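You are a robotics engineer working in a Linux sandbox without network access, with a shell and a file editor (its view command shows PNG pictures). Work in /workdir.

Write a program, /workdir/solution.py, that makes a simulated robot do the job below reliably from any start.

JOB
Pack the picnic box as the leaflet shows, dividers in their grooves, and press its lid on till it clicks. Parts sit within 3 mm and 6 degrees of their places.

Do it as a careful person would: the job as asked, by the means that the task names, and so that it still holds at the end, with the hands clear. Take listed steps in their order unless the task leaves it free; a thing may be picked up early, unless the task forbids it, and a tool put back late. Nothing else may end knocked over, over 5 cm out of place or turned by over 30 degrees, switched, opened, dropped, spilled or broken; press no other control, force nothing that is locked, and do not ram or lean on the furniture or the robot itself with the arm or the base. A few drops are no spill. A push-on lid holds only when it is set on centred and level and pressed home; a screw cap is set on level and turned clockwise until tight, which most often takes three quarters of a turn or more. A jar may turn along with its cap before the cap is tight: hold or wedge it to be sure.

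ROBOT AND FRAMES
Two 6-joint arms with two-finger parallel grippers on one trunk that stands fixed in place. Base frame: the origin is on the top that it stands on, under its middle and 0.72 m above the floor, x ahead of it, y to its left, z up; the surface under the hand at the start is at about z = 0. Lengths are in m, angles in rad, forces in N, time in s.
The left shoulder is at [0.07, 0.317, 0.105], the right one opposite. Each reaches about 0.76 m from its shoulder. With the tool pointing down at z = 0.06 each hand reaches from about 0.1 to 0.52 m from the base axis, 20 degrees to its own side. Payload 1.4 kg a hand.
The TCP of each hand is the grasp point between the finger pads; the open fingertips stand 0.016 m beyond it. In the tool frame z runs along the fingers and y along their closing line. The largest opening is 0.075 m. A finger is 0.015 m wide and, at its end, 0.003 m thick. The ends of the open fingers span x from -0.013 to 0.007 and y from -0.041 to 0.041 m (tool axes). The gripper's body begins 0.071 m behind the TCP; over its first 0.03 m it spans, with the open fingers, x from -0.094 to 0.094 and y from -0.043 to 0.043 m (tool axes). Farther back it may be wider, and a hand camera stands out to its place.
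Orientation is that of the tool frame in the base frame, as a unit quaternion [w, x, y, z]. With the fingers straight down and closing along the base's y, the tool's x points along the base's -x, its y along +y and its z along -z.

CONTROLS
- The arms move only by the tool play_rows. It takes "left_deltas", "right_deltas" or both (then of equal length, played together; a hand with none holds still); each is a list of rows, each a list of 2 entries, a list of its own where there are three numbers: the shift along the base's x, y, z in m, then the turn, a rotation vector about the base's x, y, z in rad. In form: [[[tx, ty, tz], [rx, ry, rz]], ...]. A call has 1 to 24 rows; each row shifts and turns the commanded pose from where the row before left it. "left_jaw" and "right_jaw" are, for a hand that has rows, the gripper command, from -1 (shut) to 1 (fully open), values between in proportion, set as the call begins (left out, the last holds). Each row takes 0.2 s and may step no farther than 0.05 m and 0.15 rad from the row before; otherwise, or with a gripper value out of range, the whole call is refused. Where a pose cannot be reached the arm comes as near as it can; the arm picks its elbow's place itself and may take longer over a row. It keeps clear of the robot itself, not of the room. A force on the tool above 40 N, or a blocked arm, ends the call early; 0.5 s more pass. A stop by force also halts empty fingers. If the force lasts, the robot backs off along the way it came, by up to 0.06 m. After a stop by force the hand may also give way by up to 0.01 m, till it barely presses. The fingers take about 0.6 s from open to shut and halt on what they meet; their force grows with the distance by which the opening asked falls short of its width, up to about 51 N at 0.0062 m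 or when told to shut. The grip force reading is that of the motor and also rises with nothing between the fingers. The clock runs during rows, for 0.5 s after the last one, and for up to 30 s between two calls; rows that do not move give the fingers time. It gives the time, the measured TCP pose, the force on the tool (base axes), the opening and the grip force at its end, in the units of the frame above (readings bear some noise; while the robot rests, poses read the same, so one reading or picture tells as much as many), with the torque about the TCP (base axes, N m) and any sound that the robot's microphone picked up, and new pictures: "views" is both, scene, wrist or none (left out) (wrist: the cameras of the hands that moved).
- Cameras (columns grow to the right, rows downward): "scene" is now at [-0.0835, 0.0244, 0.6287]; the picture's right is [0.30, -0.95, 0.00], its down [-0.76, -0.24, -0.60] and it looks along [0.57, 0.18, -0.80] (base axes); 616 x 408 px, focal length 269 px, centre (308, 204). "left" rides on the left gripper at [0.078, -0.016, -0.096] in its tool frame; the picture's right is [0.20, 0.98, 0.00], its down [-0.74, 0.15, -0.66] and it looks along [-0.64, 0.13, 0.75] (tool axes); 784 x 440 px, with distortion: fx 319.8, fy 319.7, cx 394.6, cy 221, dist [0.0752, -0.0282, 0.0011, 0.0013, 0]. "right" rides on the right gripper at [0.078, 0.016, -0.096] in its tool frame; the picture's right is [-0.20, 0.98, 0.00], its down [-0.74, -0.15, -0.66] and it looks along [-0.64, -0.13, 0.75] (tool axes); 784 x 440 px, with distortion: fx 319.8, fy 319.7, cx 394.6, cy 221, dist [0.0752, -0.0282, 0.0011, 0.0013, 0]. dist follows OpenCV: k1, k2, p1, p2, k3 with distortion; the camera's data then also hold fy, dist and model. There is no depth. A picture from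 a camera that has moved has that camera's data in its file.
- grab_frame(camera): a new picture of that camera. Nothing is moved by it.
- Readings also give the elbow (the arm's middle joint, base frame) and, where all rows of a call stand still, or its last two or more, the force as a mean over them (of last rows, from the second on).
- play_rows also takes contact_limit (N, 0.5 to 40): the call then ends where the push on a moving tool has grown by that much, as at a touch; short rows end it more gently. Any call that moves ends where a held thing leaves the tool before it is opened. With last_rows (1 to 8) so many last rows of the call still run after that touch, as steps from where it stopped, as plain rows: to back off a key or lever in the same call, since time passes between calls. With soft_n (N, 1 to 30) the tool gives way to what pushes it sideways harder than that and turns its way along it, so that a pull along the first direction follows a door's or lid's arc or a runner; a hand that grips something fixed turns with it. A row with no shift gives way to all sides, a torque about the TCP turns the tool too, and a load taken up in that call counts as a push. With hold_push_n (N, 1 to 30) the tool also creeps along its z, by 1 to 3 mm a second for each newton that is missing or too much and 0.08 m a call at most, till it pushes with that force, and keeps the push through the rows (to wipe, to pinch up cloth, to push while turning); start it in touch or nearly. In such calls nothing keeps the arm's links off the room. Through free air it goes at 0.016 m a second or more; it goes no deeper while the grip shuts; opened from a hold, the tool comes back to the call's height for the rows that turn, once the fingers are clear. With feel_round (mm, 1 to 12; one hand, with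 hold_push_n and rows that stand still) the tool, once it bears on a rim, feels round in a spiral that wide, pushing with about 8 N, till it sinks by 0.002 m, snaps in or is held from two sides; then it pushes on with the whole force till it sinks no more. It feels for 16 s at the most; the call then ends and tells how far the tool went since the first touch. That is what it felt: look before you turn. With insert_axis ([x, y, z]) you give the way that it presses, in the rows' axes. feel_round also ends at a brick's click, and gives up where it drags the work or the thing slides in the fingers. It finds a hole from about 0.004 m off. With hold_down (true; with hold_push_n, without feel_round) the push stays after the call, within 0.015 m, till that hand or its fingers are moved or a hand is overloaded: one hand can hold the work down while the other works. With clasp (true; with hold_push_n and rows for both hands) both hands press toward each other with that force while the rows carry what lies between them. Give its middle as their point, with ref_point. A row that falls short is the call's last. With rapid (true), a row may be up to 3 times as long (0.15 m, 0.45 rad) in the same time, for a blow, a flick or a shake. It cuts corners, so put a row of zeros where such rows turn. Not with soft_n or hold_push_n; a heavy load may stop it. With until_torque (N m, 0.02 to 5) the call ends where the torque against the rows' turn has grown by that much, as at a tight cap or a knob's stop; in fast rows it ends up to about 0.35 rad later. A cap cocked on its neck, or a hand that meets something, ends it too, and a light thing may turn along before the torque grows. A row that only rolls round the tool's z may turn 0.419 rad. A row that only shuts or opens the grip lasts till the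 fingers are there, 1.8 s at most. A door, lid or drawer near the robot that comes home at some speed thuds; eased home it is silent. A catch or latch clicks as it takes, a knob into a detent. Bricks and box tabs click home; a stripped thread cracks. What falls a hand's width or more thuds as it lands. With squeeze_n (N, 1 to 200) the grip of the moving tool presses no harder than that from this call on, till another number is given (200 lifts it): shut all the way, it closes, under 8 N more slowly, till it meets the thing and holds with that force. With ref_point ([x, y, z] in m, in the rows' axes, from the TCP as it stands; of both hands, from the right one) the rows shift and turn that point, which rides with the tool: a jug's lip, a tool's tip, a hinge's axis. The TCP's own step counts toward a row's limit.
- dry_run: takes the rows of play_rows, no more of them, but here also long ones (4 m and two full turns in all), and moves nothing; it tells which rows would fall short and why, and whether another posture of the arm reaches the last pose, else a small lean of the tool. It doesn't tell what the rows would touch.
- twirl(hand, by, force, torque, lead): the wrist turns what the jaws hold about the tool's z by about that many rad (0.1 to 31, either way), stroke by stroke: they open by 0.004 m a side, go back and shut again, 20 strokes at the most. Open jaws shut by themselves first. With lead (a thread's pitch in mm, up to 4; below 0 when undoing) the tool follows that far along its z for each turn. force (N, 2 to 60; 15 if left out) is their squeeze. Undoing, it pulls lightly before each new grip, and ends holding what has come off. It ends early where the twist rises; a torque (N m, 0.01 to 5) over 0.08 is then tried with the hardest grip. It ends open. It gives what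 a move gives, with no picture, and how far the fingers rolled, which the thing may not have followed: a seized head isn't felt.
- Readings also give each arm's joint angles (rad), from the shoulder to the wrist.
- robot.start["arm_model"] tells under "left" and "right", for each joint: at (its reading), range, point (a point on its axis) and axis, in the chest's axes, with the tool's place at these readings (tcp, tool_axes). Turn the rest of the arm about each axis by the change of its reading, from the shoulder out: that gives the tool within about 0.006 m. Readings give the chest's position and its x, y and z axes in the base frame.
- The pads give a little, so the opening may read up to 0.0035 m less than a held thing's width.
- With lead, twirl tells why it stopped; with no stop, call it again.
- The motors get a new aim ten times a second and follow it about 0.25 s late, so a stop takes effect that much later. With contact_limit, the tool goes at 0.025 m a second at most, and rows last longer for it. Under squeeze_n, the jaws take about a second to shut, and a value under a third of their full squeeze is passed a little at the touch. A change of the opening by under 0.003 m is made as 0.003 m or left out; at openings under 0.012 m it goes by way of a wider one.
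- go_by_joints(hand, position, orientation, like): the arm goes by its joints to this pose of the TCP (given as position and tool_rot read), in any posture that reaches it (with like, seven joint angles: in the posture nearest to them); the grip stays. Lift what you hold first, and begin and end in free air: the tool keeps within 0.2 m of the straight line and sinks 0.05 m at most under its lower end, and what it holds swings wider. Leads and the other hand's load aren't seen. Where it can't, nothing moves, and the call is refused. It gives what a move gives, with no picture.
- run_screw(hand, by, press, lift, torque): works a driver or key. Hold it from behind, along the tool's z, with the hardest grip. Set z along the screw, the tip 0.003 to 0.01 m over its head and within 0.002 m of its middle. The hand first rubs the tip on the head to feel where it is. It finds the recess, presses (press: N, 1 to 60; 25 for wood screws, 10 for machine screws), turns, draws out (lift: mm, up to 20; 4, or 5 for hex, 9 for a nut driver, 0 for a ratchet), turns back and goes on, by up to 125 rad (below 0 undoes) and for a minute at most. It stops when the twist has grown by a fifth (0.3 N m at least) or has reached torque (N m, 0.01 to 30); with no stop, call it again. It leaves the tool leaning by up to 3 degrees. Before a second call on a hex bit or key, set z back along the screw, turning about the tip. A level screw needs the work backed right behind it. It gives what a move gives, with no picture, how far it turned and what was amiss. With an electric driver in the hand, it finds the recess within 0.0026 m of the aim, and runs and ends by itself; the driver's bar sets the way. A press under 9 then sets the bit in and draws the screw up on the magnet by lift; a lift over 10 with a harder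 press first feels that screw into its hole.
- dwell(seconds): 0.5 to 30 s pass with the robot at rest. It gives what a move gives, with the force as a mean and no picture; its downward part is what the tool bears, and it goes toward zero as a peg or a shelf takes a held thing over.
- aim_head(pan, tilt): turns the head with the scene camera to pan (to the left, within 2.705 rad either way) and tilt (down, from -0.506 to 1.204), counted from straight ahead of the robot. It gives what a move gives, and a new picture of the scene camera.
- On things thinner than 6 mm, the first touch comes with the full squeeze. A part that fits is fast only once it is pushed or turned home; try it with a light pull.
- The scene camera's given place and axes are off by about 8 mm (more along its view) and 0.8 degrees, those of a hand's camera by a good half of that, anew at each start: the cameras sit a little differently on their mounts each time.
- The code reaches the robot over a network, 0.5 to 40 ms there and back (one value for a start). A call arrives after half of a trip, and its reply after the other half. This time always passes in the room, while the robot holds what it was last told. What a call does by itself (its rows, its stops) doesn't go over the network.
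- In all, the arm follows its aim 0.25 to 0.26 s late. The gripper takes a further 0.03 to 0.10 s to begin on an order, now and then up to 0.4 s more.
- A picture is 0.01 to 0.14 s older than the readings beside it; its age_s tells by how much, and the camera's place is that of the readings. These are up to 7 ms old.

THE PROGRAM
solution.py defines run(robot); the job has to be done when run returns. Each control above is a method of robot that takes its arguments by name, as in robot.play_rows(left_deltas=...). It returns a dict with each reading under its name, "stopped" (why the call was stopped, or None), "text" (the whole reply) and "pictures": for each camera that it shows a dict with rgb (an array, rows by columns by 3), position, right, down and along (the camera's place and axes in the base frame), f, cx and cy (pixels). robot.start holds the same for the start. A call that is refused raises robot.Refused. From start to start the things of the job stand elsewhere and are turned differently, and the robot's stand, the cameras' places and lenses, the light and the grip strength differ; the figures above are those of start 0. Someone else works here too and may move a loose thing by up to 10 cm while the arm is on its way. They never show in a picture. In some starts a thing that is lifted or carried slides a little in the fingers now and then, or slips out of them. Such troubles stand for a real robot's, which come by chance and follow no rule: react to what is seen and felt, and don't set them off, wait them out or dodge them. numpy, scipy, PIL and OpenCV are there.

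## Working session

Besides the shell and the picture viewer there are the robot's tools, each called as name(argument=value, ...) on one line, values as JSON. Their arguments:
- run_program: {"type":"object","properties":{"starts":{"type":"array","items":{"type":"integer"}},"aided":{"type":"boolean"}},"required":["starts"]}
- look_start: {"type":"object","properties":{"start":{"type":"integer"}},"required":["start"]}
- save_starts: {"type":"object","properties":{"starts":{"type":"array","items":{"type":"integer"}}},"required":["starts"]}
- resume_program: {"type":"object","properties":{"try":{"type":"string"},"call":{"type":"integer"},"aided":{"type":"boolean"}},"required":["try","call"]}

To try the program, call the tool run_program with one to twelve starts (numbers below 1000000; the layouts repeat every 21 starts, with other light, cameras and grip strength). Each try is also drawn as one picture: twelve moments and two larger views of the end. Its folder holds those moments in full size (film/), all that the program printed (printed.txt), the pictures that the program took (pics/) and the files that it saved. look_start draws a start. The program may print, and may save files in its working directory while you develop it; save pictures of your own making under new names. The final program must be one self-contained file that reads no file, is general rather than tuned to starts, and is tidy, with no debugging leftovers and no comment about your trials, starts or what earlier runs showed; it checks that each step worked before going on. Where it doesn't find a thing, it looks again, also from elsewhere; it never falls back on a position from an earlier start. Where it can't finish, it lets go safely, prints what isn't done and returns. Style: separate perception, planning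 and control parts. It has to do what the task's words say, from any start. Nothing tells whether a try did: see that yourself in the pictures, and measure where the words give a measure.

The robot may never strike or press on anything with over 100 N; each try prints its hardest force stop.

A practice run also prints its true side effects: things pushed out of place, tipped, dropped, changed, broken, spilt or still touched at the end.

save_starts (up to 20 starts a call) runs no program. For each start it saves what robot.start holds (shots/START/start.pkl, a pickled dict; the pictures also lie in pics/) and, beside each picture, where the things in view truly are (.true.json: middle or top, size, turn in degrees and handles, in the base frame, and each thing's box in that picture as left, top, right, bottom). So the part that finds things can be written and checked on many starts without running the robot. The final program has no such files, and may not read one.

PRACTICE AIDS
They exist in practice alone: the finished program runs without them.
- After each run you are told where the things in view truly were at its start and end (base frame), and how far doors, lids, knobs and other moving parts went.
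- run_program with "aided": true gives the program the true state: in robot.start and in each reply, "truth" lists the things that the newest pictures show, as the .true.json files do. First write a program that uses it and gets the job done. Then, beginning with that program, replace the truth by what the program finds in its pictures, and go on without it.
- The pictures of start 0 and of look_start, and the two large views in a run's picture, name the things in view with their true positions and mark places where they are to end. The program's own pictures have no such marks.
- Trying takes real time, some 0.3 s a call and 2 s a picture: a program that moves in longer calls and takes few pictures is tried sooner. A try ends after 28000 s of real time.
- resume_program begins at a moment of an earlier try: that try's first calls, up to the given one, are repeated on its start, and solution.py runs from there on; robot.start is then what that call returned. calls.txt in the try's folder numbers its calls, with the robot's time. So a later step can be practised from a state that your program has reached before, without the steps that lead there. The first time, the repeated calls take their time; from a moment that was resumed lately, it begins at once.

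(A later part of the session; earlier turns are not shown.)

```bash
cd /workdir && cat src/e_plan.py
```

```text
# ======================================================================================
# Planning
# ======================================================================================

IMPOSSIBLE = 1e3
EASY_REACH = 0.66
RUN_UPS = np.array([4.5, 7.5, 10.5]) * MM    # lightly shut fingers close in 3 mm steps; from here, one ends in a slight dent


def _gripper_cloud():
    """Points on a shut gripper, and the side that each moves to as it opens."""
    points = []
    for z in (15.8, 14, 12, 10, 8, 5.5, 3, 0, -4, -8, -13, -19, -26, -35, -47, -55):
        back, front, inner, outer = (np.interp(z, FINGER[:, 0], column) for column in FINGER.T[1:])
        across = np.linspace(back, front, 4 if z > -10 else 5)
        points += [(x, side * outer, z, side) for side in (-1, 1) for x in across]
        points += [(x, side * inner, z, side) for side in (-1, 1) for x in (back, front)]
    points += [(x, y, z, 0) for x, z in ((-94, -58), (-94, -76), (-94, -95), (-68, -58), (-42, -58), (-16, -58), (10, -58), (10, -95))
               for y in (-62, -41, -21, 0, 21, 41, 62)]
    points += [(x, y, z, 0) for x, z in ((35, -125), (68, -96), (86, -89), (102, -108), (-80, -166)) for y in (-27, 0, 27)]
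    points = np.array(points, float)
    return points[:, :3] * MM, points[:, 3:] * (0, 1, 0)


GRIPPER, GRIPPER_SIDES = _gripper_cloud()
PADS = (abs(GRIPPER[:, 1]) < 1 * MM) & (GRIPPER[:, 2] > -15 * MM)


def gripper_points(width):
    return GRIPPER + GRIPPER_SIDES * np.reshape(width, np.shape(width) + (1, 1)) / 2


def load_points(hand):
    """Points on a gripper and on what it holds, in the tool's frame."""
    held = [carry(hand.held.local, hand.held.kind.points)] if hand.held else []
    return np.vstack([gripper_points(hand.width), *held])


def clearance(points, obstacles, enough, floor=True):
    """For each set of points, the distance to the table or the nearest (solid, pose)."""
    flat = points.reshape(-1, 3)
    room = np.minimum(flat[:, 2], enough) if floor else np.full(len(flat), enough)
    low, high = flat.min(0), flat.max(0)
    for solid, pose in obstacles:
        centre = pose[:3, :3] @ solid.centre + pose[:3, 3]
        extent = abs(pose[:3, :3]) @ (solid.high - solid.low) / 2 + enough
        if (centre + extent > low).all() and (centre - extent < high).all():
            near = np.flatnonzero(flat[:, 2] < centre[2] + extent[2])
            near = near[(abs(flat[near, :2] - centre[:2]) < extent[:2]).all(1)]
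            room[near] = np.minimum(room[near], solid.distance(carry(inverse(pose), flat[near])))
    return room.reshape(points.shape[:-1]).min(-1)


@dataclass(eq=False)
class Grip:
    """A way of holding a part: the tool's pose in the part's frame, up to the part's symmetry."""
    tool: np.ndarray
    width: float
    span: float     # the width as the open fingers pass it
    cost: float
    final: bool     # whether the part may go into the box held like this


def spins(kind):
    return turn(2, np.arange(0, 360, 10 if kind.is_round else 180) * DEG)


def grips(kind, far):
    """Steep grips for the box, flat ones for a long reach, and ones from the side for a toppled thing."""
    ways = []

    def add(pitches, bites, offsets=(0,), sides=(0,), rolls=(0,)):
        ways.extend(itertools.product(pitches, bites, offsets, sides, rolls))

    if kind in DIVIDERS:
        add((0, 10, 20), kind.bites)
    elif kind is LID:
        add((-15, 0, 10, 20, 30, 40), kind.bites[:2], sides=(0, 90))
        flat = (47, 54, 59, 63, 65, 67)[:6 if far else 4], kind.bites[far:2 + far]
        add(*flat, (0, -16), (0, -15, 15, -27, 27))
        add(*flat, sides=(90, 78, 102, 67, 113))
    else:
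        sides, offsets = ((0,), (0, -5, -9)) if kind.is_round else ((0, 90), (0,))
        add((-44, -36, -15, 0, 10, 20, 30, 40), kind.bites, sides=sides)
        add((47, 53, 57, 62, 68, 73), kind.bites[-2:], offsets, sides, (0, -14, 14) if far else (0,))
        add((47, 54), kind.bites[:1], rolls=(0, -14, 14))
        add((-143, -135, -125, -115, -90, -70, -55, 70, 90, 115, 125, 135, 143), kind.bites[:len(kind.topples)])
    found = []
    for pitch, bite, offset, side, roll in ways:
        skew = abs((side + 45) % 90 - 45)
        advance = 0.35 * max(skew - 12, 0) * (side > 45)     # so that both ends of a slanting handle are between the pads
        tool = (shift(offset * MM, 0, bite * MM) @ turn(2, side * DEG) @ shift(advance * MM) @ turn(0, roll * DEG)
                @ turn(1, -pitch * DEG) @ DOWN @ shift(*-BITE))
        heights, halves = kind.solids[0].layers.T[[0, 1 if side > 45 else 2]]
        width = 2 * np.interp(np.linspace(bite - 5.5, bite + 12) * MM, heights, halves).max()
        cost = 0.15 * kind.bites.index(bite) + 0.3 * (side > 45) + 0.1 * (abs(roll) + skew) + abs(offset) * 0.15 * kind.small
        final = not side and not roll and -20 < pitch <= (30 if kind.small else 20)
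        found.append(Grip(tool, width, width + 0.6 * MM * skew, cost, final))
    return found


@dataclass
class Move:
    """One pick and set-down: the hand, its pose in the part's frame, and the part's next resting pose."""
    hand: Hand
    tool: np.ndarray
    width: float
    opening: float
    spot: np.ndarray = None     # None for the part's place in the box
    stroke: list = None         # poses that the part is led through before it is set down


class Planner:
    """Chooses hands, grips, stops on the way and routes."""

    def __init__(self, scene):
        self.scene = scene
        self.hands = list(scene.hands.values())
        self.barred = []    # (hand, tool pose) that the robot would not reach

    def place(self, thing):
        """Where the leaflet puts a thing, in the base frame."""
        if thing.kind is LID:
            return self.scene.box.pose @ shift(z=20 * MM)
        kind, u, v, angle = PLAN[self.scene.parts.index(thing)]
        level = FLOOR + CUP_FLOOR * (kind in CAKES)
        return self.scene.box.pose @ shift(u * MM, v * MM, level) @ turn(2, angle * DEG)

    def delivery(self, thing):
        """Where a thing is let go: just above its place, and for a cake halfway towards the middle of its cup."""
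        pose = shift(z=(3 if thing.kind in CAKES else 0.5) * MM) @ self.place(thing)
        if thing.kind in CAKES:
            cup = self.scene.parts[self.scene.parts.index(thing) - len(CAKES)]
            pose[:2, 3] += (cup.middle - self.place(cup)[:3, 3])[:2] / 2
        return pose

    def stands(self, thing):
        """Two slanting poses in which a divider can be stood on the box's floor, clear of the grooves."""
        middle = self.scene.box.pose @ shift(0 if thing.kind is LONG_DIVIDER else -40 * MM, -24.5 * MM, FLOOR)
        along = heading(self.place(thing)) - heading(middle)
        return [middle @ turn(2, along + slant * DEG) for slant in (-22, 22)]

    def misfit(self, thing):
        """How far a thing is from its place, as a share of what is allowed."""
        if thing.lost or thing.parent is not self.scene.box:
            return np.inf
        kind, off = thing.kind, inverse(self.place(thing)) @ thing.pose
        cosine = off[2, 2] if kind.is_round else (abs(np.diag(off)[:3]).sum() - 1) / 2
        shares = [norm(carry(off, kind.middle[None])[0] - kind.middle) / (3 * MM), np.arccos(min(cosine, 1)) / (6 * DEG)]
        if not kind.small:
            shares.append(abs(carry(off, kind.points)[:, 2] - kind.points[:, 2]).max() / (3.5 * MM))
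        return max(shares)

    def error(self, thing):  #DEV
        off = inverse(self.place(thing)) @ thing.pose  #DEV
        off = off @ turn(2, -heading(off) if thing.kind.is_round else np.pi * (off[0, 0] < 0))  #DEV
        return np.r_[(carry(off, thing.kind.middle[None])[0] - thing.kind.middle) / MM, rotvec(off[:3, :3]) / DEG]  #DEV
  #DEV
    def next_part(self):
        """The first part in the leaflet's order that is not yet packed; of like parts, the nearest goes first."""
        parts = self.scene.parts
        first = next((thing for thing in parts if not thing.packed), None)
        if first is None or first.parent:
            return first
        nearest = min((thing for thing in parts if thing.kind is first.kind and not thing.parent),
                      key=lambda t: np.inf if t.lost else self.remoteness(t))
        i, j = parts.index(first), parts.index(nearest)
        parts[i], parts[j] = nearest, first
        return nearest

    def cruise(self):
        """A height above everything on the table but the leaflet."""
        lid = self.scene.lid
        return (90 if lid.parent is self.scene.box else 68) * MM

    def obstacles(self, *but):
        poses = [(t, t.pose) for t in self.scene.things if t.known and t not in but and not isinstance(t.parent, Hand)]
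        fixed = [(solid, shift(*hand.linkage.base)) for solid in FOOT for hand in self.hands]
        fixed += [(COUNTER, self.scene.mat.pose)] if self.scene.mat.known else []
        return [(solid, pose) for thing, pose in poses for solid in thing.solids] + fixed

    def _slack(self, hand, poses):
        """How far a hand's joints keep from their limits at true poses; none where the robot has declined to go."""
        slack = hand.linkage.slack(hand.reading_for(poses, rounds=1))
        for barred in (pose for owner, pose in self.barred if owner is hand):
            alike = (poses * barred)[..., :3, :3].sum((-1, -2)) > 1 + 2 * np.cos(12 * DEG)
            slack[alike & (norm(poses[..., :3, 3] - barred[:3, 3]) < 0.02)] = 0
        return slack

    def _rate(self, thing, pose, tools, widths, gap, tolerance=-0.2 * MM, without=None):
        """Cost per hand of each tool pose (part's frame) on a thing at a pose, and the room it leaves."""
        poses = pose @ tools
        slack = np.array([np.minimum(self._slack(hand, poses), self._slack(hand, raised(hand, poses, 0.045)) + 0.03)
                          for hand in self.hands])
        room = np.full(slack.shape[1:], -1.0)
        usable = slack.max(0) > 0.04
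        if usable.any():
            own = [(solid, pose) for solid in thing.solids[1:] if thing.kind is LID]
            widths = np.broadcast_to(widths, usable.shape)[usable]
            shut = gripper_points(np.maximum(widths - 5 * MM, 0.75 * widths))[:, PADS]
            points = carry(poses[usable], np.hstack([gripper_points(widths + 2 * gap), shut]))
            room[usable] = clearance(points, self.obstacles(thing, without) + own, 10 * MM)
        straight = np.array([hand.linkage.joints(poses)[..., 2] - 0.5 for hand in self.hands]).clip(0)
        cost = (np.exp(-(slack.clip(0) - 0.04) / 0.12) + 1.5 * np.exp(-straight / 0.25) + 3 * np.exp(-straight / 0.07)
                + 2 * np.exp(-room.clip(-2 * MM) / (1.5 * MM)) + 3 * (1 + poses[..., 2, 2]))
        return np.where((slack > 0.04) & (room > -tolerance), cost, IMPOSSIBLE), room

    def _grips(self, thing):
        """The grips for a thing, their tool poses for each spin, and their spans."""
        options = grips(thing.kind, bool(self.remoteness(thing) > EASY_REACH))
        tools = spins(thing.kind) @ np.array([grip.tool for grip in options])[:, None]
        return options, tools, np.array([[grip.span] for grip in options])

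    def choose(self, thing, prefer=None, strokes=None):
        """The best next move for a thing: into the box, to a free spot, or through a stroke and back. None if there is none."""
        kind, (options, tools, spans) = thing.kind, self._grips(thing)
        own = np.array([grip.cost for grip in options])
        final = np.array([grip.final for grip in options])

        def rate(pose, among=None, gap=3.5 * MM):
            among, costs = useful if among is None else among, np.full((2, len(options)), IMPOSSIBLE)
            costs[:, among] = self._rate(thing, pose, tools[among], spans[among], gap)[0].min(-1)
            return costs

        put = rate(self.delivery(thing), final, 1.5 * MM)
        gap = (1.5 if thing.parent and kind.small else 3.5) * MM
        pick, room = self._rate(thing, thing.pose, tools, spans, gap)
        if prefer:
            kept = inverse(thing.pose) @ prefer[1]
            pick += 0.5 * (3 - (tools[..., :3, :3] * kept[:3, :3]).sum((-1, -2))).clip(max=0.6)
            pick[1 - self.hands.index(prefer[0])] += 1
        take = pick.min(-1) + own
        useful = final | (take.min(0) < IMPOSSIBLE) | thing.toppled
        plans = [(take + put, None)]
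        if strokes:
            plans = [(take + rate(stroke[0]) + rate(stroke[-1]), thing.pose, stroke) for stroke in strokes]
        elif kind not in DIVIDERS and 2.8 < plans[0][0].min() and take.min() < IMPOSSIBLE:
            for standing, leaning, lying in self._stops(thing):
                upright = rate(standing)
                onward = (upright + own + put).min() + 1
                plans.append((take + upright + onward, standing))
                if min(total.min() for total, _ in plans) >= IMPOSSIBLE:
                    plans += [(take + rate(pose) + onward + 1, pose) for pose in leaning]
                    for pose in lying:
                        there = rate(pose)
                        plans.append((take + there + (there + own + upright).min() + onward + 3, pose))
        total, *way = min(plans, key=lambda plan: plan[0].min())
        if total.min() >= IMPOSSIBLE:
            return None
        hand, index = np.unravel_index(total.argmin(), total.shape)
        grip, spin = options[index], pick[hand, index].argmin()
        gap += np.clip(room[index, spin] / 2, 0, 4.5 * MM)
        opening = grip.span + 2 * gap
        if not kind.squeeze:
            run_ups = RUN_UPS - 1 * MM * (kind in CAKES)    # a cake has to be dented deeper before it is felt
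            opening = grip.width + run_ups[run_ups <= max(opening - grip.width, run_ups[0])].max()
        move = Move(self.hands[hand], tools[index, spin], grip.width, min(opening, OPEN), *way)
        move.cost = total.min(), room[index, spin]  #DEV
        return move

    def _stops(self, thing):
        """Poses at free spots: each an upright one, ones that keep the thing's lean, and ones that leave it lying."""
        kind, lean = thing.kind, np.arccos(min(abs(thing.pose[2, 2]), 1))
        for spot in self._free_spots(thing):
            turned = [resting(kind, turn(2, yaw) @ thing.pose, spot[:3, 3]) for yaw in np.arange(12) * 30 * DEG]
            for k in range(1 if kind.is_round else 6):
                leaning = turned if k == 0 and 3 * DEG < lean < 35 * DEG else []
                yield spot @ turn(2, k * 30 * DEG), leaning, turned if k == 0 and lean >= 35 * DEG else []

    def nearest_foot(self, point):
        return min((hand.foot for hand in self.hands), key=lambda foot: norm(point - foot))

    def remoteness(self, thing):
        return norm(thing.middle - self.nearest_foot(thing.middle))

    def strokes(self, thing):
        """Ways to rake a far thing nearer in a corner of the lid, round the mat's edge if it stands off the mat."""
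        scene, foot, margin = self.scene, self.nearest_foot(thing.middle), 12 * MM
        radius, axes = thing.kind.half.max(), scene.mat.pose[:3, :2].T
        axes = axes * np.sign(axes @ (foot - thing.middle))[:, None]
        path = [thing.middle * (1, 1, 0)]
        grounded = scene.on_mat(path[0])[0] < 3 * MM - radius and thing.pose[2, 2] > np.cos(7 * DEG)
        while len(path) < 4 or (norm(path[-1] - foot) > EASY_REACH - margin and len(path) < 30):
            steps = path[-1] + margin * np.array([(foot - path[-1]) / norm(foot - path[-1]), *axes])
            climbs = scene.on_mat(steps) > max(scene.on_mat(path[-1])[0] + 0.1 * MM, -radius - margin - 3 * MM)
            path.append(steps[np.argmin(climbs & grounded)])
        height = max(carry(thing.pose, thing.kind.points)[:, 2].max() - 22 * MM, MAT.height + 4 * MM)
        strokes = [[shift(*point + (half - radius - margin) @ axes + (0, 0, height)) @ turn(2, heading(scene.mat.pose) + yaw)
                    for point in path] for half, yaw in ((LID_HOLLOW, 0), (LID_HOLLOW[::-1], 90 * DEG))]
        return [stroke for stroke in strokes if all(self.vacant(scene.lid, pose, thing, scene.cloth) for pose in stroke)]

    def foothold(self):
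        """A hand, its pose with the tips of the pads on the lid's near edge, and the free way back from there; None if there is none."""
        lid, top = self.scene.lid, LID.solids[-1].high - (10 * MM, 10 * MM, 0)
        hand = min(self.hands, key=lambda hand: norm(lid.middle - hand.foot))
        near = carry(inverse(lid.pose), hand.linkage.base[None])[0, :2]
        point = carry(lid.pose, np.r_[near.clip(-top[:2], top[:2]), top[2]][None])[0]
        back = (hand.linkage.base - point) * (1, 1, 0)
        pose = shift(*point) @ turn(2, np.arctan2(-back[1], -back[0])) @ turn(1, -40 * DEG) @ DOWN @ shift(*-FINGERTIP)
        ways = np.outer((0.02, 0.04, 0.06), back / norm(back))
        ways = list(itertools.takewhile(lambda way: self.vacant(lid, shift(*way) @ lid.pose), ways))
        room = clearance(carry(pose, gripper_points(0.0))[None], self.obstacles(lid), 10 * MM)
        return (hand, pose, ways[-1]) if ways and room > 5 * MM and self._slack(hand, pose[None]) > 0.1 else None

    def refuge(self, hand, width):
        """A free spot at which the held thing can be set down as it is held; None if there is none."""
        stops = list(self._stops(hand.held))
        poses = [stop[0] for stop in stops] + [pose for stop in stops for pose in stop[1] + stop[2]]
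        return next((pose for pose in poses if self.set_down(hand, pose, width)), None)

    def vacant(self, thing, pose, *but):
        others, own = self.obstacles(thing, self.scene.mat, *but), [(solid, pose) for solid in thing.solids]
        theirs = np.vstack([carry(there, solid.points) for solid, there in others])
        return min(clearance(points, solids, 5 * MM, floor=False)
                   for points, solids in ((carry(pose, thing.kind.points), others), (theirs, own))) > 2 * MM

    def _free_spots(self, thing):
        """Bare, level places to set a thing down: one handy for each arm, and one that both reach."""
        grid = np.stack(np.meshgrid(np.arange(-0.4, 0.4, 0.015), np.arange(-0.27, 0.13, 0.015), [0.0]), -1)
        points = carry(self.scene.mat.pose, grid.reshape(-1, 3))
        inside = self.scene.on_mat(points)
        size = thing.kind.radius if thing.kind.small else norm(thing.kind.half)
        room = clearance(points[:, None] + (0, 0, 0.017), self.obstacles(thing, self.scene.mat), 0.2, floor=False) - size
        level = (abs(inside) > size + 5 * MM) if thing.kind.small else inside > 0.07
        reach = np.array([norm(points - hand.linkage.base) for hand in self.hands])
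        crowding = 2 * np.exp(-room / 0.025) + IMPOSSIBLE * ~(level & (room > 8 * MM)) + 0.3 * (inside < 0)
        awkward = ((reach - 0.33) / 0.13) ** 2
        points[:, 2] = MAT.height * (inside > 0)
        costs = [crowding + extra for extra in (*awkward, awkward.mean(0))]
        picks = dict.fromkeys(cost.argmin() for cost in costs if cost.min() < 4)
        return [shift(*points[i]) @ turn(2, heading(self.scene.mat.pose)) for i in picks]

    def set_down(self, hand, pose, width):
        """The spin of the held thing at a pose that suits the hand best, its room and its cost; None if none does."""
        thing, options = hand.held, spins(hand.held.kind)
        costs, room = self._rate(thing, pose, options @ inverse(thing.local), width, 1.5 * MM, tolerance=1.5 * MM)
        cost = costs[self.hands.index(hand)]
        return (options[cost.argmin()], room[cost.argmin()], cost.min()) if cost.min() < IMPOSSIBLE else None

    def entry(self, hand, pose, width):
        """The level sidestep at which the held thing comes down on a tool pose most freely."""
        steps = np.array(list(itertools.product(*[(0, -1.5, 1.5, -3, 3, -4.5, 4.5)] * 2, [0]))) * MM @ self.scene.box.pose[:3, :3].T
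        obstacles = self.obstacles(hand.held, self.scene.mat)
        obstacles = [(solid, there) for solid, there in obstacles if solid is not BOX.solids[1]]
        body = np.vstack([carry(shift(z=k * MM) @ pose @ hand.held.local, hand.held.kind.points) for k in (2, 10, 18)])
        room = np.minimum(clearance(body + steps[:, None], obstacles, 5 * MM, floor=False),
                          clearance(carry(pose, gripper_points(width)) + steps[:, None], obstacles, 5 * MM, floor=False) + 1 * MM)
        best = (room - 0.3 * norm(steps)).argmax()
        return steps[best] * (room[best] > room[0] + 1 * MM)

    def neighbour(self, thing):
        """The loose thing that is most in the way of the fingers on a thing, if any is."""
        _, tools, spans = self._grips(thing)

        def best(without):
            return self._rate(thing, thing.pose, tools, spans, 3.5 * MM, without=without)[0].min()

        costs, usual, points = {}, best(None), carry(thing.pose, thing.kind.points)
        for other in (*self.scene.parts, self.scene.lid):
            if other.known and not (other.parent or other is thing or other.kind in DIVIDERS):
                gap = clearance(points, [(solid, other.pose) for solid in other.solids], 0.15, floor=False)
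                cost = best(other) if gap < 0.15 else IMPOSSIBLE
                if gap < 0.04 or cost < usual - 2:
                    costs[other] = other.sure and not other.lost, cost + 30 * gap
        return min(costs, key=costs.get, default=None)

    def viewpoint(self, point, across, distance):
        """A hand, and its pose for a look at a point from a distance; the view crosses a direction, if one is given."""
        tilts, swings, further = (grid.ravel() for grid in np.meshgrid(
            np.arange(0, 67, 11) * DEG, np.arange(-100, 101, 20) * DEG, (0, 0.04, 0.1, 0.2)))
        views = []
        for hand in self.hands:
            x, y, _ = point - hand.linkage.base
            poses = shift(*point) @ turn(2, np.arctan2(y, x)) @ turn(1, -tilts) @ turn(2, swings) @ DOWN
            poses[:, :3, 3] += (0.2 * poses[:, :3, 0] - poses[:, :3, 2]) * (distance + 16 * MM + further)[:, None]
            poses[:, 2, 3] += (self.cruise() - carry(poses, load_points(hand))[..., 2].min(1)).clip(0)
            room = clearance(carry(poses, gripper_points(OPEN)), self.obstacles(), 12 * MM)
            slack = self._slack(hand, poses)
            costs = (np.hypot(x, y) + 0.17 * tilts + 0.05 * abs(swings) + 5 * further + 50 * (12 * MM - room)
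                     + (poses[:, :3, 0] @ across) ** 2 + 0.2 * np.exp(-slack.clip(0) / 0.15)
                     + IMPOSSIBLE * ((slack < 0.06) | (room < 2 * MM)))
            views.append((costs.min(), hand, poses[costs.argmin()]))
        return min(views, key=lambda view: view[0])[1:]

    def beats(self, thing):
        """Points to search from close by: where a thing's paint was seen from afar, then where least has been seen."""
        scene, points = self.scene, []
        for hint in scene.hints.pop(thing.kind, [])[::-1]:
            taken = points + [t.middle for t in scene.parts if t.sure]
            if all(norm((hint - point)[:2]) > 0.025 for point in taken):
                points.append(hint)
        near = norm(AROUND_MAT[:, None] - AROUND_MAT) < 0.08
        for k in range(18 * scene.mat.known):
            if k % 2 and points:
                yield points.pop(0)
                continue
            cells = carry(scene.mat.pose, AROUND_MAT)
            reach = np.min([norm(cells - hand.linkage.base) for hand in self.hands], 0)
            odds = scene.unsearched * (reach > 0.08) * (reach < 0.78) * (norm(cells) > 0.08)
            best = (odds * (near @ odds)).argmax()
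            scene.unsearched[near[best]] *= 0.4
            yield cells[best]

    def parking(self, hand, point=np.zeros(3)):
        """A pose out of the way near the arm's foot: higher over furniture, and aside if the other arm has to reach near there."""
        outward = np.sign(hand.linkage.base[1]) * (65 if norm(point - hand.linkage.base) < 0.22 else 15) * DEG
        spot = shift(*hand.linkage.base) @ turn(2, outward) @ shift(0.28 if hand.held is self.scene.lid else 0.2)
        low, high = spot @ shift(z=0.15) @ DOWN, spot @ shift(0.02, 0, 0.27) @ turn(1, -40 * DEG) @ DOWN
        return low if clearance(carry(low, load_points(hand)), self.obstacles(), 25 * MM) > 20 * MM else high

    def crowds(self, idle, busy, point):
        """Whether an idle hand stands near the line on which the other arm reaches for a point."""
        line = np.linspace(busy.linkage.base, point, 12)
        here = idle.pose[:3, 3]
        return norm((line - here)[:, :2]).min() < 0.3 and norm(here - self.parking(idle, point)[:3, 3]) > 0.04

    def route(self, hand, start, goal):
        """Readings along a free way between two readings, clear of the table's things and the leaflet."""
        linkage, obstacles = hand.linkage, self.obstacles()
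        cloud = load_points(hand)
        first, last = linkage.joints(start), linkage.joints(goal)
        share = np.linspace(0, 1, 41)
        straight = linkage.tool(first + (last - first) * share[:, None])
        true = hand.pose @ inverse(hand.reading)
        lowest = carry(true @ straight, cloud)[..., 2].min(1)
        bulge = np.sin(share * np.pi).clip(0) ** 0.7
        sag = (np.minimum(np.interp(share, (0, 1), lowest[[0, -1]]), self.cruise()) - lowest).clip(0)
        detours = np.array(list(itertools.product(*[(0, -0.05, 0.05, -0.12, 0.12)] * 2, (0, 0.02, 0.05))))
        best = None
        for detour in detours[norm(detours).argsort(kind="stable")]:
            way = straight.copy()
            way[:, :3, 3] += np.outer(sag, (0, 0, 1)) + np.outer(bulge, detour)
            room = clearance(carry(true @ way, cloud), obstacles, 15 * MM)
            needed = np.minimum(room[0] + 0.06 * share, room[-1] + 0.06 * (1 - share)).clip(max=max(room[[0, -1]].min(), 5 * MM))
            merit = (room - needed).min() - (linkage.slack(way[1:-1]).min() < 0.005)
            if best is None or merit > best[0]:
                best = merit, way
            if merit > -1 * MM:
                break
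        return best[1]


def raised(hand, poses, height):
    """Tool poses lifted by a height, and drawn in as far as a stretched arm needs for that."""
    lifted = shift(z=height) @ poses
    lifted[..., :3, 3] += hand.linkage.overreach(lifted @ inverse(poses) @ hand.reading_for(poses, rounds=1))
    return lifted
```

```bash
cd /workdir && sed -n 285,368p src/f_control.py
```

```text
            self.insert(arm)
        elif thing.kind is LID:
            self.cover(arm)
        else:
            self.put(arm, lambda: self.planner.delivery(thing), self.scene.box)

    def steady(self):
        """Make sure that what should be in a hand still is, and that both hands are clear of the table's things."""
        for hand, arm in self.arms.items():
            if hand.held:
                arm.play(still=3)
            if hand.held and not arm.holds(hand.girth):
                arm.look()
                if not self.scene.shows(hand.held) or hand.held.kind.squeeze:
                    print("The %s has slipped out of the fingers." % hand.held.kind.name)
                    self.scene.lose(hand.held)
                    arm.play(still=2, opening=min(hand.girth + 20 * MM, OPEN))
            arm.rise()

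    def withdraw(self):
        """Set down whatever is still held, and draw both hands back."""
        for hand, arm in self.arms.items():
            steps = [] if self.closed else [self.steady, lambda: hand.held and self.set_aside(arm)]
            for step in steps + [lambda: hand.held and self.lower(arm), lambda: arm.travel(self.planner.parking(hand))]:
                with contextlib.suppress(Setback):
                    step()

    # ---- looking ----------------------------------------------------------------------

    def overview(self, sideways=0.0, down=0.0):
        reply = self.robot.aim_head(pan=self.gaze[0] + sideways, tilt=min(self.gaze[1] + down, 1.2))
        self.scene.read(reply)
        self.scene.observe("scene", reply["pictures"]["scene"])

    def make_way(self, arm, point):
        """Draw the other arm back if it stands near a point."""
        for other in self.arms.values():
            if other is not arm and self.planner.crowds(other.hand, arm.hand, point):
                other.travel(self.planner.parking(other.hand, point))

    def inspect(self, point, across=np.zeros(3), distance=0.07):
        """Look at a point with the hand that reaches it best, across a direction if one is given."""
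        for _ in range(12):
            hand, pose = self.planner.viewpoint(point, across, distance)
            arm = self.arms[hand]
            self.make_way(arm, point)
            if arm.reaches(pose):
                break
        else:
            raise Setback("no hand gets a view of it")
        arm.travel(pose, opening=None if hand.held or hand.width > 20 * MM else OPEN)
        arm.look()
        return arm

    def review(self):
        """Look at the box from its long side and its short side, and note which parts are still in their places."""
        box = self.scene.box
        self.locate(box)
        packed, self.since = [thing for thing in self.scene.parts if thing.packed], self.scene.count
        for thing in packed:
            thing.packed = not thing.kind.small
        try:
            for axis in (0, 1) if packed else (1,):
                self.inspect(box.middle, box.pose[:3, axis], 0.09)
        finally:
            for thing in packed:
                thing.packed = thing.seen > self.since and self.planner.misfit(thing) < max(0.83, self.leeway(thing))
        self.reviewed = len(packed) == len(self.scene.parts)
        self.reviews += self.reviewed
        log("REVIEW", " ".join("%.2f" % self.planner.misfit(t) + "?" * (t.seen <= self.since) for t in packed))  #DEV

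    def mendable(self, thing):
        """Whether a part that is off its place can be taken out again."""
        return self.attempts[thing] < self.ATTEMPTS - 2 and self.planner.choose(thing) is not None

    def verified(self, thing):
        """Whether a part in the box is in its place; if that is in doubt, it is looked at from two sides."""
        for axis in (0, 1):
            if thing.seen <= self.since or self.leeway(thing) < self.planner.misfit(thing) < 3:
                self.inspect(thing.middle, thing.pose[:3, axis] if thing.kind in DIVIDERS else self.scene.box.pose[:3, axis])
        if thing.lost:
            raise Setback("it is not where it was put")
        return self.planner.misfit(thing) <= self.leeway(thing)
```

```bash
cd /workdir && cat src/d_scene.py | head -330
```

```text
# ======================================================================================
# Perception: one joint belief about the arms, the cameras and the things
# ======================================================================================

class Belief:
    """A Gaussian over all the small errors; each user owns a slot of it."""

    def __init__(self):
        self.mean, self.cov = np.zeros(0), np.zeros((0, 0))

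    def claim(self, sigma):
        slot = slice(len(self.mean), len(self.mean) + len(sigma))
        self.mean, self.cov = np.pad(self.mean, (0, len(sigma))), np.pad(self.cov, (0, len(sigma)))
        self.reset(slot, np.diag(sigma ** 2))
        return slot

    def reset(self, slot, covariance):
        self.fade(slot, np.zeros(len(covariance)), covariance)

    def fade(self, slot, keep, covariance):
        self.mean[slot] *= keep
        self.cov[slot] *= keep[:, None]
        self.cov[:, slot] *= keep
        self.cov[slot, slot] += covariance

    def update(self, slopes, information, pull):
        """Take in evidence about slopes @ errors."""
        cross = self.cov @ slopes.T
        gain = cross @ np.linalg.inv(np.eye(len(pull)) + information @ slopes @ cross)
        self.mean += gain @ pull
        self.cov -= gain @ information @ cross.T
        self.cov = (self.cov + self.cov.T) / 2


class Node:
    """Something with an uncertain pose on its parent; without a parent it is on the table."""

    def __init__(self, belief, parent=None, base=None, sigma=np.zeros(6)):
        self.belief, self.parent, self.base = belief, parent, base
        self.slot = belief.claim(sigma)

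    @property
    def local(self):
        return self.base @ twisted(self.belief.mean[self.slot])

    @property
    def pose(self):
        return self.parent.pose @ self.local if self.parent else self.local

    def slopes(self):
        """The twist of this node, about the base frame's origin, per error."""
        slopes = self.parent.slopes() if self.parent else np.zeros((6, len(self.belief.mean)))
        slopes[:, self.slot] += adjoint(self.pose)
        return slopes


class Thing(Node):
    """A part or an obstacle. It is known once found, and sure once seen from close by."""

    def __init__(self, belief, kind):
        super().__init__(belief)
        self.kind, self.solids = kind, kind.solids
        self.sure, self.seen, self.missed = False, -1, -1
        self.handled = False    # whether it has been in a hand
        self.packed = False     # checked in its place, and left alone since
        self.reversal = 0.0     # the evidence that its top is where its foot is believed to be

    @property
    def known(self):
        return self.base is not None

    @property
    def lost(self):
        return not self.known or self.missed > self.seen

    @property
    def toppled(self):
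        return abs(self.pose[2, 2]) < 0.5

    @property
    def middle(self):
        return (self.pose @ shift(*self.kind.middle))[:3, 3]

    def put(self, pose, sigma, parent=None):
        """Start afresh at a pose, with deviations about the middle in the parent's axes."""
        self.parent, self.base = parent, inverse(parent.pose) @ pose if parent else pose
        self.belief.reset(self.slot, doubt(self.kind, self.base, sigma))
        self.solids = self.kind.solids

    def squash(self, factor):
        """Note that the fingers which hold it press it thinner by a factor."""
        axis = self.local[1, :3]
        warp = frame(np.eye(3) + (factor - 1) * np.outer(axis, axis), self.kind.middle)
        self.solids = [solid.warped(warp @ shift(*-self.kind.middle)) for solid in self.kind.solids]

    def reconsider(self):
        """Swap a toppled thing's top and foot if the evidence says so, and tell whether it did."""
        swap = self.reversal > 0 and self.toppled
        if swap:
            self.put(self.pose @ self.kind.flip, spread(0.7, 2), self.parent)
            self.reversal *= -1
        return swap

    def loosen(self, sigma):
        self.belief.fade(self.slot, np.ones(6), doubt(self.kind, self.base, sigma))


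def doubt(kind, pose, sigma):
    change = adjoint(frame(pose[:3, :3].T, kind.middle))
    return change @ np.diag(sigma ** 2) @ change.T


class Hand:
    """Where a tool truly is: its reading, bent by joint offsets, sag, play and the arm's footing."""

    PLAY = np.full(6, 0.2 * DEG)
    MASSES = np.array([1.2, 1.0, 0.4, 1.2])     # upper arm, forearm, wrist, gripper
    SHARES = np.array([[0, .5, .5, 0, 0, 0], [0, 0, .5, .5, 0, 0], [0, 0, 0, 1, 0, 0], [0, 0, 0, 0, 0, 1]])
    BORNE = np.arange(6)[:, None] <= np.array([1, 2, 3, 5])

    def __init__(self, belief, name, start):
        self.belief, self.name, self.parent = belief, name, None
        self.linkage = Linkage(start["arm_model"][name])
        self.footing = belief.claim(spread(7, 0.8))
        self.offsets = belief.claim(np.full(6, 1.5 * DEG))
        self.softness = belief.claim(np.array([0, 3, 4, 10, 10, 10]) * 1e-3)
        self.play = belief.claim(self.PLAY)
        self.joints = self.width = self.held = self.girth = None
        self.read(start)
        mount = inverse(self.reading) @ camera_pose(start["pictures"][name])
        self.camera = Node(belief, self, mount, spread(np.array([3.3, 3.3, 6]), 0.4))

    def read(self, reply):
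        w, *xyz = reply[self.name + "_tool_rot"]
        self.reading = frame(Rotation.from_quat([*xyz, w]).as_matrix(), reply[self.name + "_position"])
        self.force, self.grip = np.array(reply[self.name + "_wrist_force"]), reply[self.name + "_gripper_force"]
        joints, width = self.linkage.joints(self.reading), reply[self.name + "_grip_width"]
        if self.joints is not None:
            moved = (abs(joints - self.joints) - 0.0005).clip(0)
            keep = np.exp(-moved / 0.08)
            self.belief.fade(self.play, keep, np.diag(self.PLAY ** 2 * (1 - keep ** 2 + 0.3 * moved.any())))
        if self.width is None or abs(width - self.width) > 0.25 * MM:
            self.width, self.solids = width, finger_solids(width)
        self.joints = joints
        self.axes, self.loads = self._mechanics(joints)
        self._cache = None, None

    def mistrust(self):
        """Allow for the arm being bent otherwise than it has seemed so far."""
        for slot, degrees in ((self.offsets, np.ones(6)), (self.play, np.array([0.3, 0.8, 0.8, 0.8, 0.3, 0.3]))):
            self.belief.fade(slot, np.ones(6), np.diag((degrees * DEG) ** 2))
        self.belief.fade(self.footing, np.ones(6), np.diag(spread(3, 0.3) ** 2))

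    def _mechanics(self, joints):
        """The joints' unit twists and the torque that gravity puts on each."""
        links = self.linkage.links(joints)
        points = np.stack([link[..., :3, 3] for link in links], -2)
        axes = np.stack([link[..., :3, axis] for link, axis in zip(links, Linkage.AXES)], -2)
        weights = self.SHARES @ points
        weights[..., 3, :] -= 0.07 * axes[..., 5, :]
        levers = weights[..., None, :, :] - points[..., None, :]
        torques = 9.8 * (levers[..., 0] * axes[..., 1:2] - levers[..., 1] * axes[..., 0:1])
        return np.concatenate([np.cross(points, axes), axes], -1), (torques * self.BORNE) @ self.MASSES

    def truth(self, reading):
        """The true tool pose at a reading, or at a stack of them."""
        mean, joints = self.belief.mean, self.linkage.joints(reading)
        bent = joints + mean[self.offsets] + mean[self.play] + mean[self.softness] * self._mechanics(joints)[1]
        base = shift(*self.linkage.base)
        footing = base @ twisted(mean[self.footing]) @ inverse(base)
        return footing @ self.linkage.tool(bent) @ inverse(self.linkage.tool(joints)) @ reading

    def reading_for(self, pose, rounds=3):
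        """The reading at which the tool is truly at a pose."""
        reading = pose
        for _ in range(rounds):
            reading = reading @ inverse(self.truth(reading)) @ pose
        return reading

    @property
    def foot(self):
        return self.linkage.base + self.belief.mean[self.footing][:3]

    @property
    def pose(self):
        key = self.belief.mean.tobytes()
        if self._cache[0] != key:
            self._cache = key, self.truth(self.reading)
        return self._cache[1]

    def slopes(self):
        slopes = np.zeros((6, len(self.belief.mean)))
        slopes[:, self.footing] = adjoint(shift(*self.linkage.base))
        slopes[:, self.offsets] = slopes[:, self.play] = self.axes.T
        slopes[:, self.softness] = self.axes.T * self.loads
        return slopes


def camera_pose(data):
    axes = np.array([data["right"], data["down"], data["along"]], float).T
    return frame(Rotation.from_matrix(axes).as_matrix(), data["position"])


def heading(pose):
    return np.arctan2(pose[1, 0], pose[0, 0])


def resting(kind, pose, point):
    """The pose moved so that the thing rests on the level of a point, with its middle above that point."""
    points = carry(pose, kind.points)
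    middle = carry(pose, kind.middle[None])[0]
    return shift(point[0] - middle[0], point[1] - middle[1], point[2] - points[:, 2].min()) @ pose


def in_sight(kind):
    """How far the hand's camera is trusted with each way of shifting in the fingers.

    It sees a divider edge on, and a squashed cake's outline hardly tells how it leans.
    """
    return np.array([0.2, 1, 0.5, 1, 0.05, 1] if kind in DIVIDERS else [0.7, 1, 1, 1, 0.25, 1] if kind in CAKES else [1] * 6)


def pinched(kind, held, planned):
    """A thing's pose in the tool's frame once the pads have centred it and turned it flat against them."""
    axis = held[:3, :3] @ planned[1, :3]
    if kind.is_round:
        axis = np.array([0, 1, 0]) - held[:3, 2] * held[1, 2]
    swing = np.cross(axis / norm(axis), (0, 1, 0))
    held = shift(*BITE) @ twisted(np.r_[0, 0, 0, swing]) @ shift(*-BITE) @ held
    return shift(y=-carry(held, kind.middle[None])[0, 1]) @ held


class Scene:
    """Finds and follows everything on the table in the pictures it is given."""

    def __init__(self, start):
        self.belief = belief = Belief()
        self.hands = {name: Hand(belief, name, start) for name in HANDS}
        self.cameras = {name: hand.camera for name, hand in self.hands.items()}
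        self.cameras["scene"] = Node(belief, sigma=spread(np.array([8, 8, 14]), 0.9))
        self.gains = dict.fromkeys(self.cameras, np.array([0.95, 1.0, 1.12]))
        self.mat, self.box, self.leaflet, self.rack, self.cloth, self.lid, self.trunk = (
            Thing(belief, kind) for kind in (MAT, BOX, LEAFLET, RACK, CLOTH, LID, TRUNK))
        self.trunk.put(np.eye(4), spread(0.5, 0.01))    # the base frame stands on it
        self.parts = [Thing(belief, kind) for kind, *_ in PLAN]
        self.things = [self.mat, self.box, *self.parts, self.lid, self.leaflet, self.rack, self.cloth, self.trunk]
        self.count, self.focus = 0, None
        self.hints = {}         # by kind, the points where the scene camera has seen its paint
        self.unsearched = np.ones(len(AROUND_MAT))      # the odds that a missing thing has been overlooked there
        self.phantoms = []      # (kind, point) that a close look did not bear out

    def read(self, reply):
        for hand in self.hands.values():
            hand.read(reply)

    def take(self, hand, thing, planned, width, pose=None):
        """Note that a hand has closed on a thing of some width, about as planned (thing in the tool's frame)."""
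        held = pinched(thing.kind, inverse(hand.pose) @ (thing.pose if pose is None else pose), planned)
        turns = np.array([2, 3, 2]) if thing.kind.small else np.array([0.7, 0.7, 0.4])
        thing.put(hand.pose @ held, spread(np.array([1.2, 0.3, 0.7]), turns) * in_sight(thing.kind), hand)
        hand.held, hand.girth, thing.handled = thing, width, True

    def seat(self, hand, level):
        """Note that what a hand holds has been pushed flat against the floor of the box."""
        thing = hand.held
        there = inverse(self.box.pose) @ thing.pose
        pose = self.box.pose @ resting(thing.kind, turn(2, heading(there)), (*carry(there, thing.kind.middle[None])[0, :2], level))
        self.take(hand, thing, inverse(hand.pose) @ pose, hand.girth, pose)

    def leave(self, hand, parent, level):
        """Note that a hand has let go of what it held, on a level in the box or on the table."""
        thing, hand.held = hand.held, None
        pose, sigma = thing.pose, spread(2, 4)
        if abs(pose[2, 2]) > 0.9:
            upright = turn(2, heading(pose)) @ turn(0, np.pi * (pose[2, 2] < 0))
            pose = resting(thing.kind, upright, (*thing.middle[:2], level))
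            sigma = spread(np.array([1.5, 1.5, 0.25]), np.array([1.2, 1.2, 3]) * (1 if thing.kind.small else 0.4))
        thing.put(pose, sigma, parent)
        if parent:
            self.jostle()

    def settle(self, thing, pose):
        """Note that a divider is held by its grooves, at a pose that they fix."""
        thing.put(pose, spread(np.array([0.3, 0.3, 0.1]), np.array([0.5, 0.5, 0.2])), self.box)

    def lose(self, thing):
        """Note that a thing is no longer where it was believed to be."""
        if isinstance(thing.parent, Hand):
            thing.parent.held = None
            thing.put(resting(thing.kind, thing.pose, thing.middle * (1, 1, 0)), spread(20, 20))
        if thing.sure:
            self.unsearched = 1 + 9.0 * (norm(carry(self.mat.pose, AROUND_MAT) - thing.middle) < 0.13)
        thing.sure, thing.seen, thing.missed = False, -1, self.count

    def refute(self, thing):
        """Note that what was taken for a thing from afar is something else."""
        self.phantoms += [(thing.kind, thing.middle)] if thing.known else []
        self.lose(thing)
        if thing is not self.box:
            thing.parent = thing.base = None

    def shows(self, thing):
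        """Whether the last picture showed a thing where it is now believed to be."""
        return thing.seen == self.count

    def jostle(self):
        """Allow for the box, and for what is in it, having been touched."""
        self.box.loosen(spread(np.array([0.6, 0.6, 0]), np.array([0, 0, 0.3])))
        for thing in self.parts:
            if thing.parent is self.box and thing.kind.small:
                thing.loosen(spread(np.array([0.4, 0.4, 0.1]), np.array([0.3, 0.3, 1])))

    def observe(self, name, data):
        """Update the belief with one picture."""
        self.count += 1
        for hand, thing in ((hand, hand.held) for hand in self.hands.values() if hand.held):
            thing.loosen(spread(np.array([0.2, 0.05, 0.2]), np.array([0.1, 0.5, 0.1])) * in_sight(thing.kind))
            if not thing.kind.squeeze:
                thing.squash(np.clip((hand.width + 0.4 * MM) / hand.girth, 0.6, 1) ** (0.5 if thing.kind in CAKES else 1))
        self.picture, self.camera = Picture(data, self.gains[name]), self.cameras[name]
        self.close = name != "scene"
        self.fits = []  #DEV
        if not self.close:
            self.camera.base = camera_pose(data)
            if not self.mat.known:
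                self._find_mat()
        if not self.mat.known or (self.close and not self.leaflet.known):
            return
        if self._balance(name):
            self.picture = Picture(data, self.gains[name])
```

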